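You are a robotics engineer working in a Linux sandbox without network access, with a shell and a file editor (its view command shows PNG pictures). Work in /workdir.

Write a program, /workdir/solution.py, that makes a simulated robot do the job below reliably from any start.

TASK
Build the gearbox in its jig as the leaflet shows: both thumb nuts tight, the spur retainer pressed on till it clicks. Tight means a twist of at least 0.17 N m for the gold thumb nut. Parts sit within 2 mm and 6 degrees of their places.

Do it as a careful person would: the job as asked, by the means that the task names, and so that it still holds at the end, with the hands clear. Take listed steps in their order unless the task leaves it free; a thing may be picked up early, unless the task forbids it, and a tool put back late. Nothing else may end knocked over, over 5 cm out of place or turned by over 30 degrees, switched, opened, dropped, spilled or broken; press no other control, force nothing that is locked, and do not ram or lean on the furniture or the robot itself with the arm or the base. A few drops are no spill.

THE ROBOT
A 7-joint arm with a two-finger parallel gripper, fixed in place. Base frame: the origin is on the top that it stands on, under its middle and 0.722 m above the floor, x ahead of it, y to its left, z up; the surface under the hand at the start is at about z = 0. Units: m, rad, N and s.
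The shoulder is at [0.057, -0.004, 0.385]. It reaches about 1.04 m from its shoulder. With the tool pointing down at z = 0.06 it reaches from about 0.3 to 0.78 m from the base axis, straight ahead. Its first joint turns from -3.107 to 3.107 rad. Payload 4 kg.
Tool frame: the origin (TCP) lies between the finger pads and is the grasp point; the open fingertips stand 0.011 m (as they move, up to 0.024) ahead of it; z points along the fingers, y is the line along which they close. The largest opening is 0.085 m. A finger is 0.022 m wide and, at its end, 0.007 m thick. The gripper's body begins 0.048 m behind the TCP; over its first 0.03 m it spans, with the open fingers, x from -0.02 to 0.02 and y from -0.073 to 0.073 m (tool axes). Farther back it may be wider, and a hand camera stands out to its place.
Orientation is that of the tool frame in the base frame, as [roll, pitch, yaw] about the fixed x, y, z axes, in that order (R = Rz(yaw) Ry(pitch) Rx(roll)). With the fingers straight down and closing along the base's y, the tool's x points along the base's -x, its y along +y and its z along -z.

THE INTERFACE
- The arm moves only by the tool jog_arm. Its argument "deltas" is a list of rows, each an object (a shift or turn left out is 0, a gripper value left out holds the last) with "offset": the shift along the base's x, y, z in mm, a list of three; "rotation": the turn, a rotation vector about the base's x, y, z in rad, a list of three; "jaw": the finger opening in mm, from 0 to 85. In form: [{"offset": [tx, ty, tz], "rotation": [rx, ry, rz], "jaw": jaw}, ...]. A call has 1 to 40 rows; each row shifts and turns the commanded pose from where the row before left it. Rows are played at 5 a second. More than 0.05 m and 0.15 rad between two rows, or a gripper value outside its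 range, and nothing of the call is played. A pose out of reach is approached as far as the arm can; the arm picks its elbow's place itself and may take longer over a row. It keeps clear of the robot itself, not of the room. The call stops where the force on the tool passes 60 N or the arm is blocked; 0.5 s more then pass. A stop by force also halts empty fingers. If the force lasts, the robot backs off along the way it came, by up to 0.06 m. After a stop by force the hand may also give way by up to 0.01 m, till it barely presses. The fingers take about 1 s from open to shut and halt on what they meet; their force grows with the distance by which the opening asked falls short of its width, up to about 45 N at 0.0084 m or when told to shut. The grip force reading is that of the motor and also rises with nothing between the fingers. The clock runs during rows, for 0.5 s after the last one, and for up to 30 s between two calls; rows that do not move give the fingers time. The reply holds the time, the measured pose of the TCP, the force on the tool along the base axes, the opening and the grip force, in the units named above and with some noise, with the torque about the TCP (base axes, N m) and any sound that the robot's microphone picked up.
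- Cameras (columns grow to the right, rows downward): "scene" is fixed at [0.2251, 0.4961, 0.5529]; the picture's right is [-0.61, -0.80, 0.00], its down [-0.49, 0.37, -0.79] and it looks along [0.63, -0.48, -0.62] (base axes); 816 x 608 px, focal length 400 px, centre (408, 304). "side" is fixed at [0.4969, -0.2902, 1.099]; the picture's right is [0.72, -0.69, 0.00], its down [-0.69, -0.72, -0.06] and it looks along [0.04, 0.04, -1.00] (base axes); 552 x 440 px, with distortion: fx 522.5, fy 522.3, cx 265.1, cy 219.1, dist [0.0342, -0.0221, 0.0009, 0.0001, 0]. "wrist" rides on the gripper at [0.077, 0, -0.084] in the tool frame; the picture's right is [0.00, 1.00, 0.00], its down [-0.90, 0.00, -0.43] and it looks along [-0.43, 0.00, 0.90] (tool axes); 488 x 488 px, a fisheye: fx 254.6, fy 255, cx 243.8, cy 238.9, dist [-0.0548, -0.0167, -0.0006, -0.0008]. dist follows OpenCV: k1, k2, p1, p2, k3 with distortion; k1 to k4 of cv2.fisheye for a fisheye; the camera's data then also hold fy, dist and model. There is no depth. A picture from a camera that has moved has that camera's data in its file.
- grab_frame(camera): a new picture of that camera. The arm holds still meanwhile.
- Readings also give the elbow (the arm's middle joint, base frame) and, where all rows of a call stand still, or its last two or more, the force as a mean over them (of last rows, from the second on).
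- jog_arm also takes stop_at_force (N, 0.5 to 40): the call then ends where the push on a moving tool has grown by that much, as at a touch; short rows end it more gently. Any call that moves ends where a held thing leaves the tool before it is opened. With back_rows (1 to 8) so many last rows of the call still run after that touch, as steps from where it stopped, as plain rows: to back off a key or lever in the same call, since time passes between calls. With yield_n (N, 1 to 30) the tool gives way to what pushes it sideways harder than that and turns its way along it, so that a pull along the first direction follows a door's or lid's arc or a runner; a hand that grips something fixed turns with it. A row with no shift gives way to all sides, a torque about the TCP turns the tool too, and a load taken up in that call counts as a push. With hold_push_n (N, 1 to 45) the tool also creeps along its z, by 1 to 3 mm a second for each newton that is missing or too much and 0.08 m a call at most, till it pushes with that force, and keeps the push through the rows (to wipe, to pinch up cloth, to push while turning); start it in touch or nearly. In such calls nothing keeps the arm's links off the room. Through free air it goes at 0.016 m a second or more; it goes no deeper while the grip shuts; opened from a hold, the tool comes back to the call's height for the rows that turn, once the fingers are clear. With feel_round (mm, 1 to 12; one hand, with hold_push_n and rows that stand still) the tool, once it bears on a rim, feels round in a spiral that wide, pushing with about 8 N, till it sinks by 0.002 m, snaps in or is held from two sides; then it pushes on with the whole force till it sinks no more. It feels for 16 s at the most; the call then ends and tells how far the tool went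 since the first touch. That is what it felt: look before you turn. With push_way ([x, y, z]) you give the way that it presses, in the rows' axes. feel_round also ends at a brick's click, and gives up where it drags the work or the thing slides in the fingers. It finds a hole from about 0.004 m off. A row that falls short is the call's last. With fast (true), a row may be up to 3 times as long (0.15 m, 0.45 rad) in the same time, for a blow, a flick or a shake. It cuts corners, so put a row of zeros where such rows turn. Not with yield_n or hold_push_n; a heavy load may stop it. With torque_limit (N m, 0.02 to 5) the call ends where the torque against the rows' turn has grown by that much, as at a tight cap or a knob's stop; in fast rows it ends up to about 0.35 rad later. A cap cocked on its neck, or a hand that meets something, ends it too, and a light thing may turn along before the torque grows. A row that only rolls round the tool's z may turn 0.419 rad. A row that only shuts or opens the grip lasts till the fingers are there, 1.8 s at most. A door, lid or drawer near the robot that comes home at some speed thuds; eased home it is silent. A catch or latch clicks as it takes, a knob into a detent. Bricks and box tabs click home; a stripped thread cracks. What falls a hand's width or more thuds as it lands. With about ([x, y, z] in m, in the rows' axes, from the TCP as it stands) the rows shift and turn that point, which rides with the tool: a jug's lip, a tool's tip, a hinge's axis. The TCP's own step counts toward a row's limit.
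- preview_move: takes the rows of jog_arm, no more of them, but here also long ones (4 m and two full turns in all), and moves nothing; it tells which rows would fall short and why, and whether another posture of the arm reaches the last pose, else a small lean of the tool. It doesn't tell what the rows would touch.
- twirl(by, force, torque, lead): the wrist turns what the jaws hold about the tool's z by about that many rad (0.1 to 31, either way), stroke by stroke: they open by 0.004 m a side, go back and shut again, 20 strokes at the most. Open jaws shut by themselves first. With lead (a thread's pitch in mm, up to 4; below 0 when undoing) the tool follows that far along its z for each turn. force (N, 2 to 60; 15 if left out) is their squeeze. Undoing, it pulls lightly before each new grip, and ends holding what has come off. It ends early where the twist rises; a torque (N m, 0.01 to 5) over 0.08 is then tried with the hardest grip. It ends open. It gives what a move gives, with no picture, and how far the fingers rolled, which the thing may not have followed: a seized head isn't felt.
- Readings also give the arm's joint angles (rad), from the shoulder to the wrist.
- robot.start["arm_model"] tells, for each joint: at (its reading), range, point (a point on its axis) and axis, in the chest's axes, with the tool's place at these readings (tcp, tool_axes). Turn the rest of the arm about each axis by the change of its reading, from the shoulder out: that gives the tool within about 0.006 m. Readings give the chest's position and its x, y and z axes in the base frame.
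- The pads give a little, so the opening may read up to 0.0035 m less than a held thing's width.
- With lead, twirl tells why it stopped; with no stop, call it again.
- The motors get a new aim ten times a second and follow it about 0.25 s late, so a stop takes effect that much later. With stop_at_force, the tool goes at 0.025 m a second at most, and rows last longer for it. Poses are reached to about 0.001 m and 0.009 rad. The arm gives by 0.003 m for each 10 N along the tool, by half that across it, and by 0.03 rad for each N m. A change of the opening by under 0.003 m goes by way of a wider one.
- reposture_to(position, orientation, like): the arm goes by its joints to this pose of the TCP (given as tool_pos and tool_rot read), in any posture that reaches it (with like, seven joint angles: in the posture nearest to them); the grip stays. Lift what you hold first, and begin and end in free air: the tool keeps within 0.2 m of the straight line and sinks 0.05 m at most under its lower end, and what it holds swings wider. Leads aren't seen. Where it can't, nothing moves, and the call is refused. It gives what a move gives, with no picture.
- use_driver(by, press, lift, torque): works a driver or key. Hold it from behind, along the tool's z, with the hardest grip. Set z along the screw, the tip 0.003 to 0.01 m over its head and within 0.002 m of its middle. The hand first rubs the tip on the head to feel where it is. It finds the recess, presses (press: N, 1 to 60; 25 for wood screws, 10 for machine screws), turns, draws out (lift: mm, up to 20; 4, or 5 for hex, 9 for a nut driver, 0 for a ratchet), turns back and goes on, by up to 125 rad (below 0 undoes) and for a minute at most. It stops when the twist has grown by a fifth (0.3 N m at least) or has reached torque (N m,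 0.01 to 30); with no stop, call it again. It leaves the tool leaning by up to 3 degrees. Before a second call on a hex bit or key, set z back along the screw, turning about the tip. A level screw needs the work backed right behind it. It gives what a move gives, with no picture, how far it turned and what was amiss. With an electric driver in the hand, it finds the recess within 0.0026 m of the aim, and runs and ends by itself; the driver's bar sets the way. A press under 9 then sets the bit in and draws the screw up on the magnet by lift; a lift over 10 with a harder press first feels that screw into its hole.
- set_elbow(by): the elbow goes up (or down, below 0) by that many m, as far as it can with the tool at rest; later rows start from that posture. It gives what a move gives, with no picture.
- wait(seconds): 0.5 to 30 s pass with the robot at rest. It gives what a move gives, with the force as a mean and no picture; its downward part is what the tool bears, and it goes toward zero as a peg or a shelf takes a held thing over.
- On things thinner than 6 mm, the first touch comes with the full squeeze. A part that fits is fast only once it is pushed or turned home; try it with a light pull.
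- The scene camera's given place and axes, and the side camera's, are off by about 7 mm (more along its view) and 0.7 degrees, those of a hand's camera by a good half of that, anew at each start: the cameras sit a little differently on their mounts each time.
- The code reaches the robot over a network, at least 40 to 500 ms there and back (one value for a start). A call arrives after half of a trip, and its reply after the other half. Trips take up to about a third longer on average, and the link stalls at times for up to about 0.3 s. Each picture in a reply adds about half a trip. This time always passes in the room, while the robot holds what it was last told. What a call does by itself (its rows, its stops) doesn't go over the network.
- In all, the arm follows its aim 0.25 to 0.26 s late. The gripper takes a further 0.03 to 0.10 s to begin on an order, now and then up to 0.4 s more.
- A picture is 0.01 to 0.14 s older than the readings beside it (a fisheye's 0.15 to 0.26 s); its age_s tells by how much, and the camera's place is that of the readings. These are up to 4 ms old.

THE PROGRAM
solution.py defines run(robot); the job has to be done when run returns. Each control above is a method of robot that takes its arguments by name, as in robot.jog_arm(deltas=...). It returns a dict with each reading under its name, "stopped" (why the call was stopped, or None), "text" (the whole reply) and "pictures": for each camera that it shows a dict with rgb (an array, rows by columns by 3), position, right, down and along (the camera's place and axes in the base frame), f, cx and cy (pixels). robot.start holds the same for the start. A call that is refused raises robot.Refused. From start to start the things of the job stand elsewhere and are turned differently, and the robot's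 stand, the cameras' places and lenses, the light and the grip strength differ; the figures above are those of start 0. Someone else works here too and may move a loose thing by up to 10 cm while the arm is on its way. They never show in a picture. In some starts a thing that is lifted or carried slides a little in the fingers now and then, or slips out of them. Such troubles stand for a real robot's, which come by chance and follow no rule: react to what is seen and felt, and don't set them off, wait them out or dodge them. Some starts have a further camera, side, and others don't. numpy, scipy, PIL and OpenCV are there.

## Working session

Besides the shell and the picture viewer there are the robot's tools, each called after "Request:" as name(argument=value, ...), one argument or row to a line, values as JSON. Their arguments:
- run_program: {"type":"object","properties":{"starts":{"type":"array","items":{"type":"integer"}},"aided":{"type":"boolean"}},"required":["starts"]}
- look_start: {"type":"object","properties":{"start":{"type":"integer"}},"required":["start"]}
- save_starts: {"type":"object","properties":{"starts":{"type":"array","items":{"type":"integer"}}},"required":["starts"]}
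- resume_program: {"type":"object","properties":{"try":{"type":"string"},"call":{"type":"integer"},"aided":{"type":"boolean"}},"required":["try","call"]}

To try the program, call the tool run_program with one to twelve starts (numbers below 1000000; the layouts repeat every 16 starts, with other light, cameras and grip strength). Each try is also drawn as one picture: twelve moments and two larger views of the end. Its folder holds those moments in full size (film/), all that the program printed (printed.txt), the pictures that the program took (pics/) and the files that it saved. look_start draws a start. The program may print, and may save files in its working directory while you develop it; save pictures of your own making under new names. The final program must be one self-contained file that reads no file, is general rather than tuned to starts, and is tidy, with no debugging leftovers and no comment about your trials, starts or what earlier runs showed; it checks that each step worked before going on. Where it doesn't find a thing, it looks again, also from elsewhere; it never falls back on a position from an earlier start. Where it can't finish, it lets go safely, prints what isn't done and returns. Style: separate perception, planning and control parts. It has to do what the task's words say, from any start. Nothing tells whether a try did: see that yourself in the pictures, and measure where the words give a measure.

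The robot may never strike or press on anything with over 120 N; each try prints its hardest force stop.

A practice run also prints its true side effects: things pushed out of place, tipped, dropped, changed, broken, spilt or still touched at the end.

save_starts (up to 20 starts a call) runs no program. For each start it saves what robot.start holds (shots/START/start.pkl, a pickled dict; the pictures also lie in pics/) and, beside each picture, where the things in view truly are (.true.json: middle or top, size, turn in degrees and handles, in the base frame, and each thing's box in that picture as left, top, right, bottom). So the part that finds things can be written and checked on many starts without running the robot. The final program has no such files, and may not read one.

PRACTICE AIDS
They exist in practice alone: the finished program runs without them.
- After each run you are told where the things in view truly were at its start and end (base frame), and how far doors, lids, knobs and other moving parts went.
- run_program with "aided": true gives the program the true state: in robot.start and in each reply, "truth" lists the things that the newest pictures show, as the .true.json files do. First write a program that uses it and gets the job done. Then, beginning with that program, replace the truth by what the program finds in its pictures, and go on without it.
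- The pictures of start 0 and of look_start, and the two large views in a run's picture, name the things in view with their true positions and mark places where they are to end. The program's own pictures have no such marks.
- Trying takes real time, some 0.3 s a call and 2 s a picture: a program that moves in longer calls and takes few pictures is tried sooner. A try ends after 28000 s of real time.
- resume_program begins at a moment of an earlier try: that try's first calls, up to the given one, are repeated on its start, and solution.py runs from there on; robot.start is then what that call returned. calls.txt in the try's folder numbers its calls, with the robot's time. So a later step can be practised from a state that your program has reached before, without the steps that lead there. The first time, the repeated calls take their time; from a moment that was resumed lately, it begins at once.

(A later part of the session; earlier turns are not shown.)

```bash
cd /workdir && echo "--- 10"; awk '/===== 3/,/===== 5/' runs/014_start10/log.txt | grep -v "inspect.*False\|REFUSED" | cut -c1-180 | head -32;  echo "--- 14"; awk '/===== 1 /,/===== 5/' runs/014_start14/log.txt | grep -v "inspect.*False\|REFUSED" | cut -c1-180 | head -48
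```

```text
--- 10
 449.3 ===== 3 idler pin call 245 cpu 69
 455.9   refit #59 measure_hosts True gearbox case s0.29 at [391.1 -25.   37.5] tilt 0 ERR [ 0.1  0.  -0.5] ttilt 0 dyaw -0.3
 455.9  plan direct True w 8 lean 0 tip 9.5 q [ 0.1  0.9  0.   1.9 -0.   0.4 -1. ]
 462.2   refit #60 confirm True idler pin s0.46 at [505.3  62.5  11. ] tilt 0 ERR [ 3.3 -4.5  0. ] ttilt 0
 468.5   grasp True 8 7.8 28.9 F [-0.1 -0.  -0.2]
 468.5   SLID jog_arm t 469.8 [-6.  -0.4 -0.3] tilt 0 open 7.8
 474.1   held #61 d [ 3.5 -0.   0. ] s0.32  [ 5.5 -7.9  0.3] ttilt 0 | prior  [ 3.4 -5.   0.3] ttilt 0
 480.7   creep True [-0.7 -0.7  0.5] F [0.  0.  0.1]
 482.1   touch [-0.5 -0.7 11.3] F [0.5 0.2 0.8]
 482.1   >> jog_arm the tool went since the first touch: [-0.0025, 0.0023, -0.0085] / stopped in row 10: it sank and bears again, or is held from two sides F [0.0, -0.2, 0.2]
 486.6   press 12 {'feel_round': 3} [391.1 -15.7  54.5] F [-0.5 -0.2  7.5] open 7.8
 488.7   touch [0.7 0.1 2.7] F [-0.2  0.   0.1]
 492.3   refit #62 seat True idler pin s0.59 at [395.3 -20.4  32. ] tilt 0 ERR [ 7.3 -9.4  0. ] ttilt 0
 492.3 ===== 4 idler gear call 276 cpu 71
 495.5   refit #63 measure_hosts True gearbox case s0.27 at [391.2 -24.9  37.5] tilt 0 ERR [ 0.2  0.1 -0.5] ttilt 0 dyaw -0.4
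 495.5  plan direct True w 31 lean 10 tip 2.0 q [-0.1  0.9  0.   2.5  0.3 -0.1 -0.4]
 503.3   refit #64 confirm True idler gear s0.60 at [258.4 -17.1   6. ] tilt 0 ERR [ 0.4 -0.1  0. ] ttilt 0
 510.5   grasp True 31 30.6 28.7 F [-0.   0.1  0.1]
 516.4   held #65 d [0. 0. 0.] s0.46  [ 0.4 -0.   0.2] ttilt 1 | prior  [ 0.4 -0.   0.2] ttilt 1
 524.7   touch [ 0.8  0.1 17. ] F [1.1 0.3 0.3]
 524.7   >> jog_arm the tool went since the first touch: [0.0012, 0.0012, -0.0006] F [-1.1, -0.9, 9.3]
 542.0   press 12 {'feel_round': 3} [401.3 -16.4  69. ] F [0.2 0.  7.7] open 31.0
 544.0   touch [ 0.6 -0.1 16.5] F [ 0.5 -1.   1.6]
 545.6 !! idler gear: it did not go into its place
 549.3   held #66 d [0. 0. 0.] s0.34  [ 0.   0.6 -0.4] ttilt 3 | prior  [ 0.   0.6 -0.4] ttilt 3
 554.1   touch [0.2 0.3 8.6] F [0.6 0.4 0.8]
 566.8  inspect #68 idler gear True guess [308.  238.8   6. ] 0.00 | idler gear s0.57 at [307.8 238.    6. ] tilt 0 ERR [-0.2 -0.   0. ] ttilt 0
 571.1   refit #69 measure_hosts True gearbox case s0.27 at [391.3 -25.6  37.5] tilt 0 ERR [ 0.3 -0.6 -0.5] ttilt 0 dyaw -0.3
 571.1  plan direct True w 31 lean 0 tip 2.0 q [ 0.8  0.9  0.   2.2 -0.   0.1 -1.9]
 576.5   refit #70 confirm True idler gear s0.50 at [308.5 237.3   6. ] tilt 0 ERR [ 0.5 -0.7  0. ] ttilt 0
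 585.9   grasp True 31 31.3 28.8 F [-0.2 -0.2  0.1]
 591.4   held #71 d [0. 0. 0.] s0.52  [-0.8 -1.  -0.1] ttilt 0 | prior  [-0.8 -1.  -0.1] ttilt 0
--- 14
 165.6 ===== 1 large blue bearing call 95 cpu 58
 169.8   refit #26 measure_hosts True gearbox case s0.45 at [ 590.2 -174.4   37.5] tilt 0 ERR [ 0.2 -0.4 -0.5] ttilt 0 dyaw -0.1
 169.8  plan direct True w 28 lean 0 tip 3.6 q [-0.4  1.4  0.   0.5 -0.   1.2  0. ]
 178.8   refit #27 confirm True large blue bearing s0.64 at [ 717.1 -275.8    4. ] tilt 0 ERR [ 0.1 -0.8  0. ] ttilt 0
 186.8   creep True [-0.7  0.3 -0.8] F [-0.3 -0.4 -0.2]
 188.2   grasp True 28 27.4 25.7 F [ 0.1 -0.1  0.4]
 194.6   held #28 d [-0.5 -0.   0. ] s0.55  [-0.1  0.1 -0.2] ttilt 0 | prior  [ 0.3 -0.1 -0.2] ttilt 0
 197.3   SLID jog_arm t 198.3 [-0.4 -0.4  2.5] tilt 0 open 27.4
 201.9   touch [ 1.2 -0.2  5. ] F [-1.  -0.6  0.3]
 201.9   >> jog_arm the tool went since the first touch: [-0.0024, 0.0008, 0.0001] / stopped in row 10: it sank and bears again, or is held from two sides F [0.2, -0.4, 0.5]
 212.4   press 12 {'feel_round': 3} [ 612.4 -197.2   49.8] F [-0.9  0.8  7.7] open 27.4
 214.9   touch [0.8 0.  5.3] F [0.6 0.  0.8]
 216.5 !! large blue bearing: it did not go into its place
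 219.9   held #29 d [ 1. -0. -0.] s0.40  [ 0.9 -0.6  2.1] ttilt 2 | prior  [-0.  -0.4  2.1] ttilt 2
 224.1   touch [-0.1  0.6 10.3] F [ 0.5 -0.4 -0.2]
 229.5   refit #30 measure_hosts True gearbox case s0.51 at [ 590.1 -174.1   37.5] tilt 0 ERR [ 0.1 -0.1 -0.5] ttilt 0 dyaw 0.5
 229.5  plan direct True w 28 lean 0 tip 3.6 q [-0.2  0.9  0.   2.2 -0.   0.1  0.3]
 235.4   refit #31 confirm True large blue bearing s0.62 at [409.1 -82.9   4. ] tilt 0 ERR [ 0.1  0.1 -0. ] ttilt 0
 244.3   grasp True 28 27.7 26.2 F [-0.1  0.   0.3]
 251.1   held #32 d [0. 0. 0.] s0.55  [-0.2  0.1 -0.2] ttilt 0 | prior  [-0.2  0.1 -0.2] ttilt 0
 259.6   touch [ 1.  -1.   3.1] F [0.5 0.4 0.1]
 263.2   refit #33 seat True large blue bearing s0.65 at [ 614.1 -198.4   25. ] tilt 0 ERR [ 0.1 -0.4  0. ] ttilt 0
 263.2 ===== 2 small red bearing call 161 cpu 62
 266.4   refit #34 measure_hosts True gearbox case s0.42 at [ 590.8 -174.6   37.5] tilt 0 ERR [-0.2  0.4 -0.5] ttilt 0 dyaw 0.6
 266.4  plan direct True w 22 lean 0 tip 3.6 q [-0.8  0.9  0.   1.9 -0.   0.3  1. ]
 271.9   refit #35 confirm True small red bearing s0.57 at [ 364.9 -295.9    4. ] tilt 0 ERR [-0.1  0.1  0. ] ttilt 0
 281.0   grasp True 22 21.3 25.5 F [0.2 0.1 0.6]
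 286.7   held #36 d [0. 0. 0.] s0.45  [ 0.5  0.3 -0.1] ttilt 0 | prior  [ 0.5  0.3 -0.1] ttilt 0
 293.4   creep True [ 0.  -0.5  0.9] F [ 0.1 -0.7 -0.3]
 295.3   touch [ 0.7 -0.5  3.8] F [-0.7 -0.7  0.7]
 298.9   refit #37 seat True small red bearing s0.68 at [ 567.4 -150.8   25. ] tilt 0 ERR [0.4 0.2 0. ] ttilt 0
 298.9 ===== 3 idler pin call 190 cpu 65
 302.5   refit #38 measure_hosts True gearbox case s0.28 at [ 590.9 -174.4   37.5] tilt 0 ERR [-0.1  0.6 -0.5] ttilt 0 dyaw 0.2
 302.5  plan direct True w 8 lean 0 tip 9.5 q [-0.6  1.   0.   1.7 -0.   0.5  0.9]
 306.8   refit #39 confirm True idler pin s0.45 at [ 458.2 -296.4   11. ] tilt 0 ERR [5.2 1.6 0. ] ttilt 0
 316.2   grasp True 8 8.3 25.8 F [-0.1 -0.  -0. ]
 316.2   SLID jog_arm t 317.5 [-5.  -0.4  0.4] tilt 0 open 8.3
 320.4   held #40 d [ 2.5  0.  -0. ] s0.31  [ 7.3  1.8 -0.3] ttilt 0 | prior  [ 4.9  1.3 -0.3] ttilt 0
 328.4   touch [-0.7  0.3 11.1] F [ 0.4 -0.1  0.8]
 328.4   >> jog_arm the tool went since the first touch: [-0.0043, -0.002, -0.0084] / stopped in row 10: it sank and bears again, or is held from two sides F [-0.2, -0.5, 1.4]
 334.5   press 12 {'feel_round': 3} [ 578.7 -171.9   53.9] F [-0.9  0.4  7.4] open 8.3
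 336.4   touch [ 0.2 -0.7  2.9] F [0.2 1.3 2.9]
 340.0   refit #41 seat True idler pin s0.58 at [ 586.  -170.8   32. ] tilt 0 ERR [12.   2.2  0. ] ttilt 0
 340.0 ===== 4 idler gear call 222 cpu 67
 342.6   refit #42 measure_hosts True gearbox case s0.33 at [ 591.5 -174.1   37.5] tilt 0 ERR [ 0.5 -0.1 -0.5] ttilt 0 dyaw 0.2
 342.6  plan direct True w 31 lean 0 tip 2.0 q [-0.5  1.4  0.   0.6 -0.   1.2  0.7]
 350.1   refit #43 confirm True idler gear s0.61 at [ 680.1 -332.7    6. ] tilt 0 ERR [0.1 0.3 0. ] ttilt 0
 359.4   grasp True 31 30.9 26.2 F [-0.1 -0.   1.2]
```

```bash
cd /workdir && wc -l src/*.py dev/*.py
```

```text
   157 src/a_head.py
   193 src/b_models.py
   244 src/c_camera.py
   201 src/e_fit.py
   219 src/g_survey.py
   171 src/m_plan.py
   167 src/n_grasp.py
   120 src/p_arm.py
   167 src/r_scout.py
   260 src/t_fitter.py
    18 src/x_job.py
    53 dev/ba.py
    25 dev/ba2.py
    68 dev/base0.py
    65 dev/base1.py
    65 dev/collect.py
    22 dev/data.py
    36 dev/exp_creep.py
   124 dev/exp_full.py
    90 dev/hook.py
    67 dev/mock.py
    12 dev/mont.py
    24 dev/rd.py
  1917 dev/sol.py
    30 dev/vis.py
  4515 total
```

```bash
cd /workdir && cat src/a_head.py src/b_models.py src/c_camera.py
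```

```text
"""Builds the leaflet's gearbox in its jig, guided by the hand camera and by touch.

Lengths are in millimetres, angles in radians and forces in newtons.
The file runs from models over perception, planning and control to the job itself.
"""
import itertools
from dataclasses import dataclass
from functools import cached_property, lru_cache

import cv2
import numpy as np
from scipy import ndimage
from scipy.optimize import least_squares
from scipy.spatial import ConvexHull, cKDTree
from scipy.spatial.transform import Rotation

# ======================================================================================
# Geometry
# ======================================================================================

X, Y, UP = np.eye(3)


def wrap(angle):
    return (angle + np.pi) % (2 * np.pi) - np.pi


def norm(v):
    return np.linalg.norm(v, axis=-1)


def unit(v):
    return v / (norm(v)[..., None] + 1e-12)


def rot(vector):
    return Rotation.from_rotvec(vector).as_matrix()


def rotvec(matrix):
    return Rotation.from_matrix(matrix).as_rotvec()


def bearing_of(v):
    return np.arctan2(v[1], v[0])


def spokes(count):
    """Evenly spread level unit vectors."""
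    angle = np.arange(count) * 2 * np.pi / count
    return np.c_[np.cos(angle), np.sin(angle), np.zeros(count)]


class Pose:
    """A rigid frame; `a @ b` chains frames and `a(points)` maps points out of it."""

    def __init__(self, p=(0, 0, 0), R=np.eye(3)):
        self.p, self.R = np.array(p, float), np.array(R, float)

    def __matmul__(self, other):
        return Pose(self(other.p), self.R @ other.R)

    def __call__(self, points):
        return np.asarray(points, float) @ self.R.T + self.p

    def local(self, points):
        return (np.asarray(points, float) - self.p) @ self.R

    def inverse(self):
        return Pose(-self.p @ self.R, self.R.T)

    def shifted(self, offset):
        return Pose(self.p + offset, self.R)

    def turned(self, vector, about):
        turn = rot(vector)
        return Pose(about + turn @ (self.p - about), turn @ self.R)

    def angle_to(self, other):
        return np.arccos(np.clip(((self.R * other.R).sum() - 1) / 2, -1, 1))

    def is_near(self, other, distance, angle):
        return norm(self.p - other.p) < distance and self.angle_to(other) < angle

    @property
    def yaw(self):
        return bearing_of(self.R[:, 0])

    @property
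    def axis(self):
        return self.R[:, 2]

    @property
    def tilt(self):
        return np.arccos(np.clip(self.R[2, 2], -1, 1))


def level_pose(x, y, z, yaw=0.0):
    return Pose((x, y, z), rot(yaw * UP))


def attitude(heading, lean=0.0):
    """Tool axes: camera side toward `heading`, fingers swung from the vertical toward it by `lean`."""
    return rot(heading * UP) @ np.diag([1.0, -1.0, -1.0]) @ rot(lean * Y)


def along_polygon(corners, spacing):
    """Evenly spaced points of a counter-clockwise polygon, and its outward normals there."""
    sides = np.roll(corners, -1, 0) - corners
    starts = np.r_[0, np.cumsum(norm(sides))]
    at = np.arange(spacing / 2, starts[-1], spacing)
    side = np.searchsorted(starts, at) - 1
    way = unit(sides)[side]
    return corners[side] + way * (at - starts[side])[:, None], np.c_[way[:, 1], -way[:, 0]]


def polygon_distance(points, corners):
    """Signed distance of points from a convex counter-clockwise polygon."""
    way = unit(np.roll(corners, -1, 0) - corners)
    outward = np.c_[way[:, 1], -way[:, 0]]
    return (points[..., :2] @ outward.T - (corners * outward).sum(1)).max(-1)


def rectangle(length, width):
    return np.array([[1, -1], [1, 1], [-1, 1], [-1, -1]]) * [length / 2, width / 2]


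def at_height(points, z):
    return np.concatenate([points[..., :2], np.full(points.shape[:-1] + (1,), float(z))], -1)


def joined(clouds):
    return np.concatenate([np.zeros((0, 3)), *clouds])


def distances(points, cloud):
    """From each point to the nearest one of a cloud."""
    return cKDTree(cloud).query(points)[0]


def prism_points(corners, low, high, spacing):
    """Points on the top and the sides of an upright prism."""
    grid = np.stack(np.meshgrid(*map(np.arange, corners.min(0), corners.max(0), (spacing, spacing))), -1)
    rim = np.r_[along_polygon(corners, spacing)[0], corners]
    return np.concatenate([at_height(grid[polygon_distance(grid, corners) < 0], high)]
                          + [at_height(rim, z) for z in np.arange(high, low, -spacing)])


def cylinder_points(radius, low, high, spacing):
    """Points all over an upright cylinder."""
    def ring(r, z):
        return spokes(int(2 * np.pi * r / spacing) + 3) * r + z * UP
    levels = np.linspace(low, high, int((high - low) / spacing) + 2)
    return np.concatenate([ring(radius, z) for z in levels]
                          + [ring(r, z) for r in np.arange(radius - spacing, 0, -spacing) for z in (low, high)])


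# ======================================================================================
# Models: the kit and the robot
# ======================================================================================

HALF_OUTLINE = np.array([[85.5, 1.9], [84.4, 5.2], [81.2, 7.9], [42.3, 28.0], [33.1, 29.5],
                         [-42.7, 17.0], [-78.1, 8.9], [-82.6, 7.2], [-85.4, 2.7]])
OUTLINE = np.r_[HALF_OUTLINE, HALF_OUTLINE[::-1] * [1, -1]]   # of case, cover and the line on the jig
JIG_PLATE, JIG_HEIGHT = rectangle(222, 94), 12.0
JIG_PINS = [(x, y * side, 0) for x, y in ((-91, 0), (-58, 17), (62, 24), (91, 0)) for side in (-1, 1)]
JIG_CLOUD = joined([prism_points(JIG_PLATE, -JIG_HEIGHT, 0, 4.5), *(cylinder_points(4, 0, 8, 4) + p for p in JIG_PINS)])
RACK_PLATE, RACK_HEIGHT, RACK_BOSSES = rectangle(175, 58), 5.0, (-55, 0, 55)
SHAFT_X, IDLER_X, DIFF_X, STUD_X = -34.0, -7.0, 33.0, 77.0     # stations along the case
CASE_TOP, BOSS_TOP, STUD_TOP, COVER_HEIGHT = 9.0, 17.0, 51.0, 27.0


@dataclass(frozen=True)
class Body:
    """An upright cylinder in a part's frame or, with no radius, the OUTLINE prism.

    `cue` tells how its inside differs from its outside in a picture: a colour ("-" before it where
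    the colour is outside), "dark", "light" or just "edge". `rings` are (radius, cue) on its end faces.
    """
    radius: float
    low: float
    high: float
    cue: str
    rings: tuple = ()
    x: float = 0.0
    teeth: float = 0.0          # how far they stand out of the radius
    hollow: bool = False
    weight: float = 1.0         # of its edges in a fit

    @cached_property
    def rim(self):
        """Points round the body at z = 0, and the outward normals there."""
        if not self.radius:
            return tuple(at_height(flat, 0) for flat in along_polygon(OUTLINE, 4.0))
        outward = spokes(int(max(16, 2.4 * self.radius)))
        return outward * self.radius + self.x * X, outward

    def hides(self, points, eye):
        """Which points lie behind the body, seen from `eye`."""
        rim, outward = self.rim
        normals = np.r_[outward[::2], [UP, -UP]]
        limits = np.r_[(rim * outward).sum(1)[::2] - 0.03 * self.radius, self.high, -self.low] - 0.2
        closing = (eye - points) @ normals.T + 1e-9
        crossing = (limits - points @ normals.T) / closing
        return np.where(closing < 0, crossing, 0).max(1) < np.where(closing > 0, crossing, 1).min(1)


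@dataclass(frozen=True)
class Hold:
    """A place for the fingers: two upright lines on a part, `width` apart, from `low` to `high`."""
    width: float
    low: float
    high: float
    tips: tuple                 # heights for the fingertips over the part's foot, the best first
    x: float = 0.0
    sides: int = 1              # from how many sides a part that isn't round can be taken here


@dataclass(frozen=True, eq=False)
class Kind:
    """A kind of part. Its frame has the origin under its middle and z up, as it is built in."""
    name: str
    colour: str
    bodies: tuple
    holds: tuple
    reversible: bool = False    # the same either way up
    rests: tuple = (np.pi / 2,)     # the tilts at which it can lie once it has fallen over

    @cached_property
    def height(self):
        return max(body.high for body in self.bodies)

    @cached_property
    def is_round(self):
        return all(body.radius for body in self.bodies)

    @cached_property
    def widest(self):
        return max(self.bodies, key=lambda body: body.radius or np.inf)

    @cached_property
    def radius(self):
        return self.widest.radius + self.widest.teeth or OUTLINE.max()

    @cached_property
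    def middle(self):
        return (self.widest.low + self.widest.high) / 2 * UP

    @cached_property
    def cloud(self):
        return np.concatenate([cylinder_points(b.radius + b.teeth, b.low, b.high, 3.5) + b.x * X if b.radius
                               else prism_points(OUTLINE, -0.1, b.high, 4.5) for b in self.bodies])


CASE = Kind("gearbox case", "", (
    Body(0, 0, CASE_TOP, "edge"),
    Body(14.1, CASE_TOP, 12.8, "light", ((11.6, "dark"),), SHAFT_X),
    Body(17.1, CASE_TOP, 12.8, "light", ((14.6, "dark"),), DIFF_X),
    Body(8, CASE_TOP, BOSS_TOP, "light", ((4.0, "dark"),), IDLER_X),
    *(Body(3, CASE_TOP, STUD_TOP, "edge", (), x) for x in (-STUD_X, STUD_X))),
    (Hold(16, CASE_TOP, BOSS_TOP, (10.2,), IDLER_X, 24), Hold(59, 0, CASE_TOP, (1.5,), 31, 2)))
COVER = Kind("gearbox cover", "blue", (
    Body(0, 0, COVER_HEIGHT, "blue"),
    Body(14.2, COVER_HEIGHT, 31, "edge", (), SHAFT_X, hollow=True),
    Body(17.2, COVER_HEIGHT, 31, "edge", (), DIFF_X, hollow=True),
    *(Body(radius, COVER_HEIGHT, COVER_HEIGHT, "dark", (), x)
      for x, radius in ((-STUD_X, 3), (SHAFT_X, 5.4), (DIFF_X, 7.3), (STUD_X, 3)))),
    (Hold(59, 0, COVER_HEIGHT, (5, 15), 31, 2),))
BLUE_BEARING = Kind("large blue bearing", "cyan", (
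    Body(14, 0, 8, "edge", ((11.8, "cyan"), (8.0, "-cyan"), (6.4, "dark"))),), (Hold(28, 0, 8, (3.6, 1.5)),), True)
RED_BEARING = Kind("small red bearing", "red", (
    Body(11, 0, 8, "edge", ((9.1, "red"), (5.7, "-red"), (3.9, "dark"))),), (Hold(22, 0, 8, (3.6, 1.5)),), True)
PIN = Kind("idler pin", "", (Body(4, 0, 22, "edge"),), (Hold(8, 0, 22, (9.5, 14, 1.5)),), True)
IDLER = Kind("idler gear", "", (
    Body(15.1, 0, 12, "light", ((3.7, "dark"),), teeth=0.9),), (Hold(31, 0, 12, (2, 7)),), True)
DIFF = Kind("differential gear", "black", (
    Body(6, 0, 8, "edge"), Body(23.2, 8, 20, "black", teeth=1.0), Body(6, 20, 42, "edge", weight=2.5)),
    (Hold(12, 20, 42, (24,)), Hold(47, 8, 20, (6,))), rests=(2.23, 0.425))
SHAFT = Kind("top shaft", "black", (
    Body(4, 0, 8, "edge"), Body(10.6, 8, 20, "black", teeth=0.8), Body(4, 20, 62, "edge")),
    (Hold(8, 20, 62, (35, 24, 48)),), rests=(1.73,))
NUT = Kind("gold thumb nut", "gold", (
    Body(7.6, 0, 2.4, "gold", ((2.9, "dark"),)), Body(10.6, 2.4, 12, "gold", ((2.9, "dark"),), teeth=0.5)),
    (Hold(22, 2.4, 12, (3,)),), rests=(np.pi / 2, np.pi))
SLIPPER = Kind("slipper plate", "orange", (
    Body(19, 0, 8, "orange", ((3.7, "dark"),)),), (Hold(38, 0, 8, (1.5,)),), True)
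SPUR = Kind("yellow spur gear", "yellow", (
    Body(26.6, 0, 8, "yellow", ((3.7, "dark"),), teeth=0.9),), (Hold(53, 0, 8, (1.5,)),), True)
RETAINER = Kind("spur retainer", "purple", (
    Body(4, 0, 0, "dark"), Body(7.9, 0, 14, "purple", teeth=0.5)), (Hold(16.5, 0, 14, (3,)),), rests=(np.pi / 2, np.pi))


@dataclass(frozen=True, eq=False)
class Step:
    """A part's place: its station along the case and the height of its foot over the jig."""
    kind: Kind
    x: float
    z: float
    entry: float                # how far over its place it first meets other parts
    hosts: tuple = ()           # the earlier steps whose parts centre it, from the top down
    proud: float = 0.0          # how far over its place it rests until it is fastened


STEPS = (Step(CASE, 0, 0, 9),
         Step(BLUE_BEARING, DIFF_X, 9, 4, (0,)), Step(RED_BEARING, SHAFT_X, 9, 4, (0,)),
         Step(PIN, IDLER_X, 9, 8, (0,)), Step(IDLER, IDLER_X, 17, 14, (0,)),
         Step(DIFF, DIFF_X, 9, 12, (1,)), Step(SHAFT, SHAFT_X, 9, 12, (2,)),
         Step(COVER, 0, 9, 62, (0,)),
         Step(NUT, STUD_X, 36, 15, (7,), 6), Step(NUT, -STUD_X, 36, 15, (7,), 6),
         Step(BLUE_BEARING, DIFF_X, 36, 15, (5, 7)), Step(RED_BEARING, SHAFT_X, 36, 35, (6, 7)),
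         Step(SLIPPER, SHAFT_X, 44, 27, (11,)), Step(SPUR, SHAFT_X, 52, 19, (12,)),
         Step(RETAINER, SHAFT_X, 60, 11, (13,), 4))

LEAFLET_WIDTH = 422.0
CEILING = 280.0                                                # nothing on the table stands taller
SHOULDER = np.array([60.0, 0.0, 385.0])
UPPER_ARM, FOREARM, HAND = 421.0, 314.5, 310.0
OPEN, PAD_HALF_WIDTH = 85.0, 11.0
NOMINAL_MOUNT = Pose((77, 0, -84), rot(-0.445 * Y) @ rot(np.pi / 2 * UP))
ROBOT_STAND = joined([prism_points(rectangle(220, 345) + [17, 45], 65, 102, 12), cylinder_points(108, 0, 65, 15),
                      cylinder_points(50, 100, 400, 15) + at_height(SHOULDER, 0),
                      cylinder_points(30, 100, 400, 15) + [-55, 170, 0]])
ROBOT_MARGIN = joined([cylinder_points(140, 200, 750, 30) + at_height(SHOULDER, 0),     # where the arm won't go
                       cylinder_points(90, 100, 750, 30) + [-55, 170, 0]])


def tip_reach(opening):
    """How far the fingertips stand ahead of the TCP."""
    return np.interp(opening, [0, 10, 20, 30, 40, 50, 60, 70, 85],
                     [24.0, 24.4, 24.2, 23.5, 22.4, 20.8, 18.9, 16.2, 10.9])


def hand_boxes(opening, closing_to=None):
    """The hand as boxes (low corner, high corner) in the tool frame, from the fingertips back."""
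    inner = opening if closing_to is None else closing_to
    gap, half, tip, heel = inner / 2, opening / 2, tip_reach(inner), -70 - 0.28 * opening
    links = zip(np.linspace(half + 31, min(61 + half / 4, 67), 4)[1:], np.linspace(tip - 53, heel + 5, 4))
    finger = np.array([[[-11, gap, tip - 9], [11, half + 7.5, tip]],
                       [[-11, gap, tip - 42], [11, half + 14, tip - 7]],
                       [[-19, gap, heel], [19, half + 31, tip - 41]],
                       *([[-14, gap, heel], [14, y, z]] for y, z in links)])
    body = [[[-20, -46, -100], [20, 46, -50]], [[-39, -39, -240], [39, 39, -95]],
            [[-57, -22, -132], [-35, 22, -81]], [[35, -17, -130], [108, 17, -78]],
            [[35, -47, -177], [82, 47, -133]], [[-55, -55, -360], [55, 55, -240]]]
    return np.r_[np.stack([finger, np.sort(finger * [1, -1, 1], axis=1)], 1).reshape(-1, 2, 3), body]


HAND_CLEARANCES = np.r_[[1.5] * 12, [6.0] * 6]                  # for each of these boxes


# ======================================================================================
# Perception: pictures and the camera's calibration
# ======================================================================================

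# For each colour: its hue and the spread of it in degrees, and the least saturation that counts.
HUES = {"red": (4, 20, 0.08), "orange": (27.5, 12, 0.15), "gold": (43, 18, 0.15), "yellow": (54, 12, 0.17),
        "cyan": (193, 22, 0.08), "blue": (218, 18, 0.2), "purple": (272, 32, 0.1)}


def sample(image, pixels):
    """Bilinear look-up at pixel positions of any shape; zero outside the picture."""
    flat = pixels.reshape(-1, 2).astype(np.float32)
    grid = np.r_[flat, np.zeros((-len(flat) % 1024 or 1024, 2), np.float32)].reshape(-1, 1024, 2)
    values = cv2.remap(image, grid, None, cv2.INTER_LINEAR).reshape((-1,) + image.shape[2:])
    return values[:len(flat)].reshape(pixels.shape[:-1] + image.shape[2:])


def blur(image, sigma):
    return cv2.GaussianBlur(image, (0, 0), sigma)


def ramp(value, zero, one):
    return np.clip((value - zero) / (one - zero), 0, 1)


def likeness(image, colour):
    """How much each pixel of a white-balanced picture has a colour, from 0 to 1."""
    hue, saturation, value = cv2.split(cv2.cvtColor(image, cv2.COLOR_RGB2HSV))
    saturation = saturation * value / (value + 0.08)
    if colour == "black":
        return ramp(value, 0.62, 0.25) * ramp(saturation, 0.45, 0.25)
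    middle, spread, least = HUES[colour]
    return ramp(abs((hue - middle + 180) % 360 - 180), spread, spread / 2) * ramp(saturation, least, least + 0.45)


class Camera:
    """The hand's fisheye camera and its place on the tool."""

    def __init__(self, picture):
        self.focal = np.array([picture["f"], picture["fy"]])
        self.centre = np.array([picture["cx"], picture["cy"]])
        self.poly = np.r_[np.asarray(picture["dist"])[::-1], 1.0]
        self.mount = NOMINAL_MOUNT
        rows, columns = picture["rgb"].shape[:2]
        self.pixel_rays = self.rays(np.stack(np.meshgrid(np.arange(columns), np.arange(rows)), -1))
        self.masks = {}

    def remount(self, mount):
        self.mount, self.masks = mount, {}

    def project(self, points):
        off_axis = np.hypot(points[..., 0], points[..., 1]) + 1e-9
        angle = np.minimum(np.arctan2(off_axis, points[..., 2]), 1.45)
        scale = angle * np.polyval(self.poly, angle * angle) / off_axis
        return self.centre + self.focal * points[..., :2] * scale[..., None]

    def rays(self, pixels):
        flat = (pixels - self.centre) / self.focal
        angle = bent = norm(flat) + 1e-9
        for _ in range(8):
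            angle = np.minimum(bent / np.polyval(self.poly, angle * angle), 1.5)
        return np.concatenate([flat * (np.sin(angle) / bent)[..., None], np.cos(angle)[..., None]], -1)

    def behind_hand(self, points, opening, margin=0.0):
        """Which points (tool frame) the fingers or the palm hide."""
        eye = self.mount.p
        step = 1 / (points - eye + 1e-9)
        hidden = np.zeros(points.shape[:-1], bool)
        for low, high in hand_boxes(opening)[:-4]:
            a, b = (low - margin - eye) * step, (high + margin - eye) * step
            enter, leave = np.minimum(a, b).max(-1), np.maximum(a, b).min(-1)
            hidden |= (enter < leave) & (enter < 1) & (leave > 0)
        return hidden

    def clear_pixels(self, opening):
        """1 where a picture shows the room, 0 on the hand and outside the lens."""
        key = round(opening)
        if key not in self.masks:
            hand = self.behind_hand(self.mount(self.pixel_rays * 1000), opening, 2.0)
            self.masks[key] = ((self.pixel_rays[..., 2] > np.cos(1.08)) & ~hand).astype(np.float32)
        return self.masks[key]


class View:
    """One picture with the tool pose at which it was taken."""

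    def __init__(self, camera, rgb, tool, opening):
        self.camera, self.rgb, self.tool, self.opening = camera, rgb, tool, opening

    @property
    def pose(self):
        return self.tool @ self.camera.mount

    @property
    def clear(self):
        return self.camera.clear_pixels(self.opening)

    @cached_property
    def shade(self):
        """Logarithm of the brightness."""
        return np.log(self.rgb.mean(2, dtype=np.float32) + 20)

    @property
    def balanced(self):
        """The picture scaled so that the table is a neutral 1."""
        pixels = self.rgb[::4, ::4][self.clear[::4, ::4] > 0]
        light = pixels[(pixels.min(1) >= np.median(pixels.min(1)))]
        unclipped = light[light.max(1) < 250]
        return self.rgb / np.median(unclipped if len(unclipped) > 100 else light, 0).astype(np.float32)

    @lru_cache(maxsize=16)
    def layer(self, colour):
        return blur(likeness(self.balanced, colour) if colour else self.shade, 0.6)

    def project(self, points):
        return self.camera.project(self.pose.local(points))

    def sees(self, points):
        return sample(self.clear, self.project(points)) > 0.99

    def on_level(self, pixels, z):
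        """Where the rays of these pixels meet the level z."""
        pose = self.pose
        rays = self.camera.rays(pixels) @ pose.R.T
        return pose.p + rays * ((z - pose.p[2]) / np.minimum(rays[..., 2], -1e-3))[..., None]


class Chart:
    """A square grid of cells over the table."""

    def __init__(self, centre, half, cell):
        self.cell = cell
        ticks = np.arange(-half, half + cell / 2, cell)
        self.xy = np.stack(np.meshgrid(ticks, ticks), -1) + centre[:2]

    def pixels(self, view, z):
        return view.project(at_height(self.xy, z))

    def slopes(self, view, z):
        """The view's edges on the level z, as vectors toward the light side with lengths up to 1."""
        pixels = self.pixels(view, z)
        shade = blur(sample(blur(view.shade, 0.7), pixels), 0.8)
        slope = np.stack(np.gradient(shade)[::-1], -1)
        clear = cv2.erode(sample(view.clear, pixels), np.ones((5, 5))) > 0.99
        return slope / (norm(slope)[..., None] + 0.04) * clear[..., None]

    def marks(self, points):
        """1 on the cells that the points fall into."""
        edges = [np.r_[ticks, ticks[-1] + self.cell] - self.cell / 2 for ticks in (self.xy[:, 0, 1], self.xy[0, :, 0])]
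        return np.float32(np.histogram2d(points[:, 1], points[:, 0], edges)[0] > 0)

    def match(self, field, corners, yaws):
        """For each cell, the best score and yaw of a polygon: along marks, or darker than the table on slopes."""
        points, normals = along_polygon(corners, self.cell)
        half = int(norm(points).max() / self.cell) + 2
        layers = cv2.split(blur(np.float32(field), 1.0))
        best, best_yaw = np.full(field.shape[:2], -np.inf), np.zeros(field.shape[:2])
        for yaw in yaws:
            turn = rot(yaw * UP)[:2, :2]
            column, row = (np.round(points @ turn.T / self.cell).astype(int) + half).T
            kernel = np.zeros((2 * half + 1, 2 * half + 1, len(layers)), np.float32)
            np.add.at(kernel, (row, column), (normals @ turn.T if len(layers) > 1 else 1) / len(points))
            score = sum(cv2.filter2D(layer, -1, kernel[..., index], borderType=cv2.BORDER_CONSTANT)
                        for index, layer in enumerate(layers))
            best_yaw[score > best], best = yaw, np.maximum(best, score)
        return best, best_yaw

    def peaks(self, score, yaws=None, z=0.0, count=1, apart=20.0):
        """Level poses at the highest peaks of a score."""
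        row, column = np.nonzero((score == ndimage.maximum_filter(score, int(2 * apart / self.cell))) & (score > 0))
        order = np.argsort(-score[row, column])[:count]
        return [level_pose(*self.xy[cell], z, 0.0 if yaws is None else yaws[cell])
                for cell in zip(row[order], column[order])]


def thin_light_lines(view):
    """Sub-pixel points on the middles of thin light lines."""
    gx, gy, xx, xy, yy = (ndimage.gaussian_filter(view.shade, 1.0, order=order, truncate=6)
                          for order in ((0, 1), (1, 0), (0, 2), (1, 1), (2, 0)))
    bend = (xx + yy) / 2 - np.hypot((xx - yy) / 2, xy)
    angle = 0.5 * np.arctan2(2 * xy, xx - yy) + np.pi / 2
    across = np.stack([np.cos(angle), np.sin(angle)], -1)
    step = -across * ((gx * across[..., 0] + gy * across[..., 1]) / np.minimum(bend, -1e-9))[..., None]
    row, column = np.nonzero((bend < -0.02) & (abs(step).max(-1) <= 0.55) & (view.clear > 0))
    return np.c_[column, row] + step[row, column]


def trace_outline(view, pixels, jig):
    """Follows the white outline near a guess of the jig: the share of it seen, its pixels, a better guess."""
    points = jig.local(view.on_level(pixels, JIG_HEIGHT))
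    near = abs(polygon_distance(points, OUTLINE)) < 14
    pixels, points = pixels[near], points[near]

    def moved(x, chosen):
        return level_pose(x[0], x[1], 0, x[2] / 80).local(chosen) * (1 + x[3] / 80)

    x = np.zeros(4)
    for gate in (9.0, 5.0, 2.5, 1.2):
        close = abs(polygon_distance(moved(x, points), OUTLINE)) < gate
        if close.sum() < 40:
            return 0.0, pixels[:0], jig
        x = least_squares(lambda x: polygon_distance(moved(x, points[close]), OUTLINE), x,
                          loss="cauchy", f_scale=gate / 3).x
    close = abs(polygon_distance(moved(x, points), OUTLINE)) < 0.7
    gaps = cKDTree(moved(x, points[close])[:, :2]).query(along_polygon(OUTLINE, 3.0)[0])[0]
    return np.mean(gaps < 2.0), pixels[close], jig @ level_pose(x[0], x[1], 0, x[2] / 80)


def spot_jig(view, guess=None):
    """Looks for the jig's plate and then for the outline on it; gives what trace_outline gives."""
    guesses, turns = [guess], np.radians([-3, 0, 3])
    if guess is None:
        chart = Chart(view.pose.p, 560, 3.0)
        plates = chart.match(chart.slopes(view, JIG_HEIGHT), JIG_PLATE, np.radians(np.arange(0, 180, 4)))
        guesses, turns = chart.peaks(*plates, count=3, apart=60), np.radians(np.r_[-12:13:3, 168:193:3])
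    pixels = thin_light_lines(view)
    traces = [(0.0, pixels[:0], guess)]
    for rough in guesses:
        chart = Chart(rough.p, 150, 2.0)
        lines = chart.match(chart.marks(view.on_level(pixels, JIG_HEIGHT)), OUTLINE, rough.yaw + turns)
        traces += [trace_outline(view, pixels, pose) for pose in chart.peaks(*lines, JIG_HEIGHT, 2, 8)]
    return max(traces, key=lambda trace: trace[0])


def calibrate(camera, traces, jig):
    """Fits the camera's mount and the jig's pose to outlines (view, pixels); also gives the misfit."""
    rays = [(view.tool, camera.rays(pixels[::2])) for view, pixels in traces]

    def unpack(x):
        return NOMINAL_MOUNT @ Pose(x[:3], rot(x[3:6] / 500)), jig @ level_pose(x[6], x[7], 0, x[8] / 100)

    def misfits(x):
        mount, plate = unpack(x)
        errors = []
        for tool, ray in rays:
            eye = plate.inverse() @ tool @ mount
            way = ray @ eye.R.T
            errors.append(polygon_distance(eye.p - way * (eye.p[2] / way[:, 2:]), OUTLINE) * 150 / eye.p[2])
        return np.concatenate(errors + [0.15 * x[:6]])

    fit = least_squares(misfits, least_squares(misfits, np.zeros(9)).x, loss="soft_l1", f_scale=0.3, max_nfev=20)
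    return (*unpack(fit.x), np.median(abs(fit.fun)))
```

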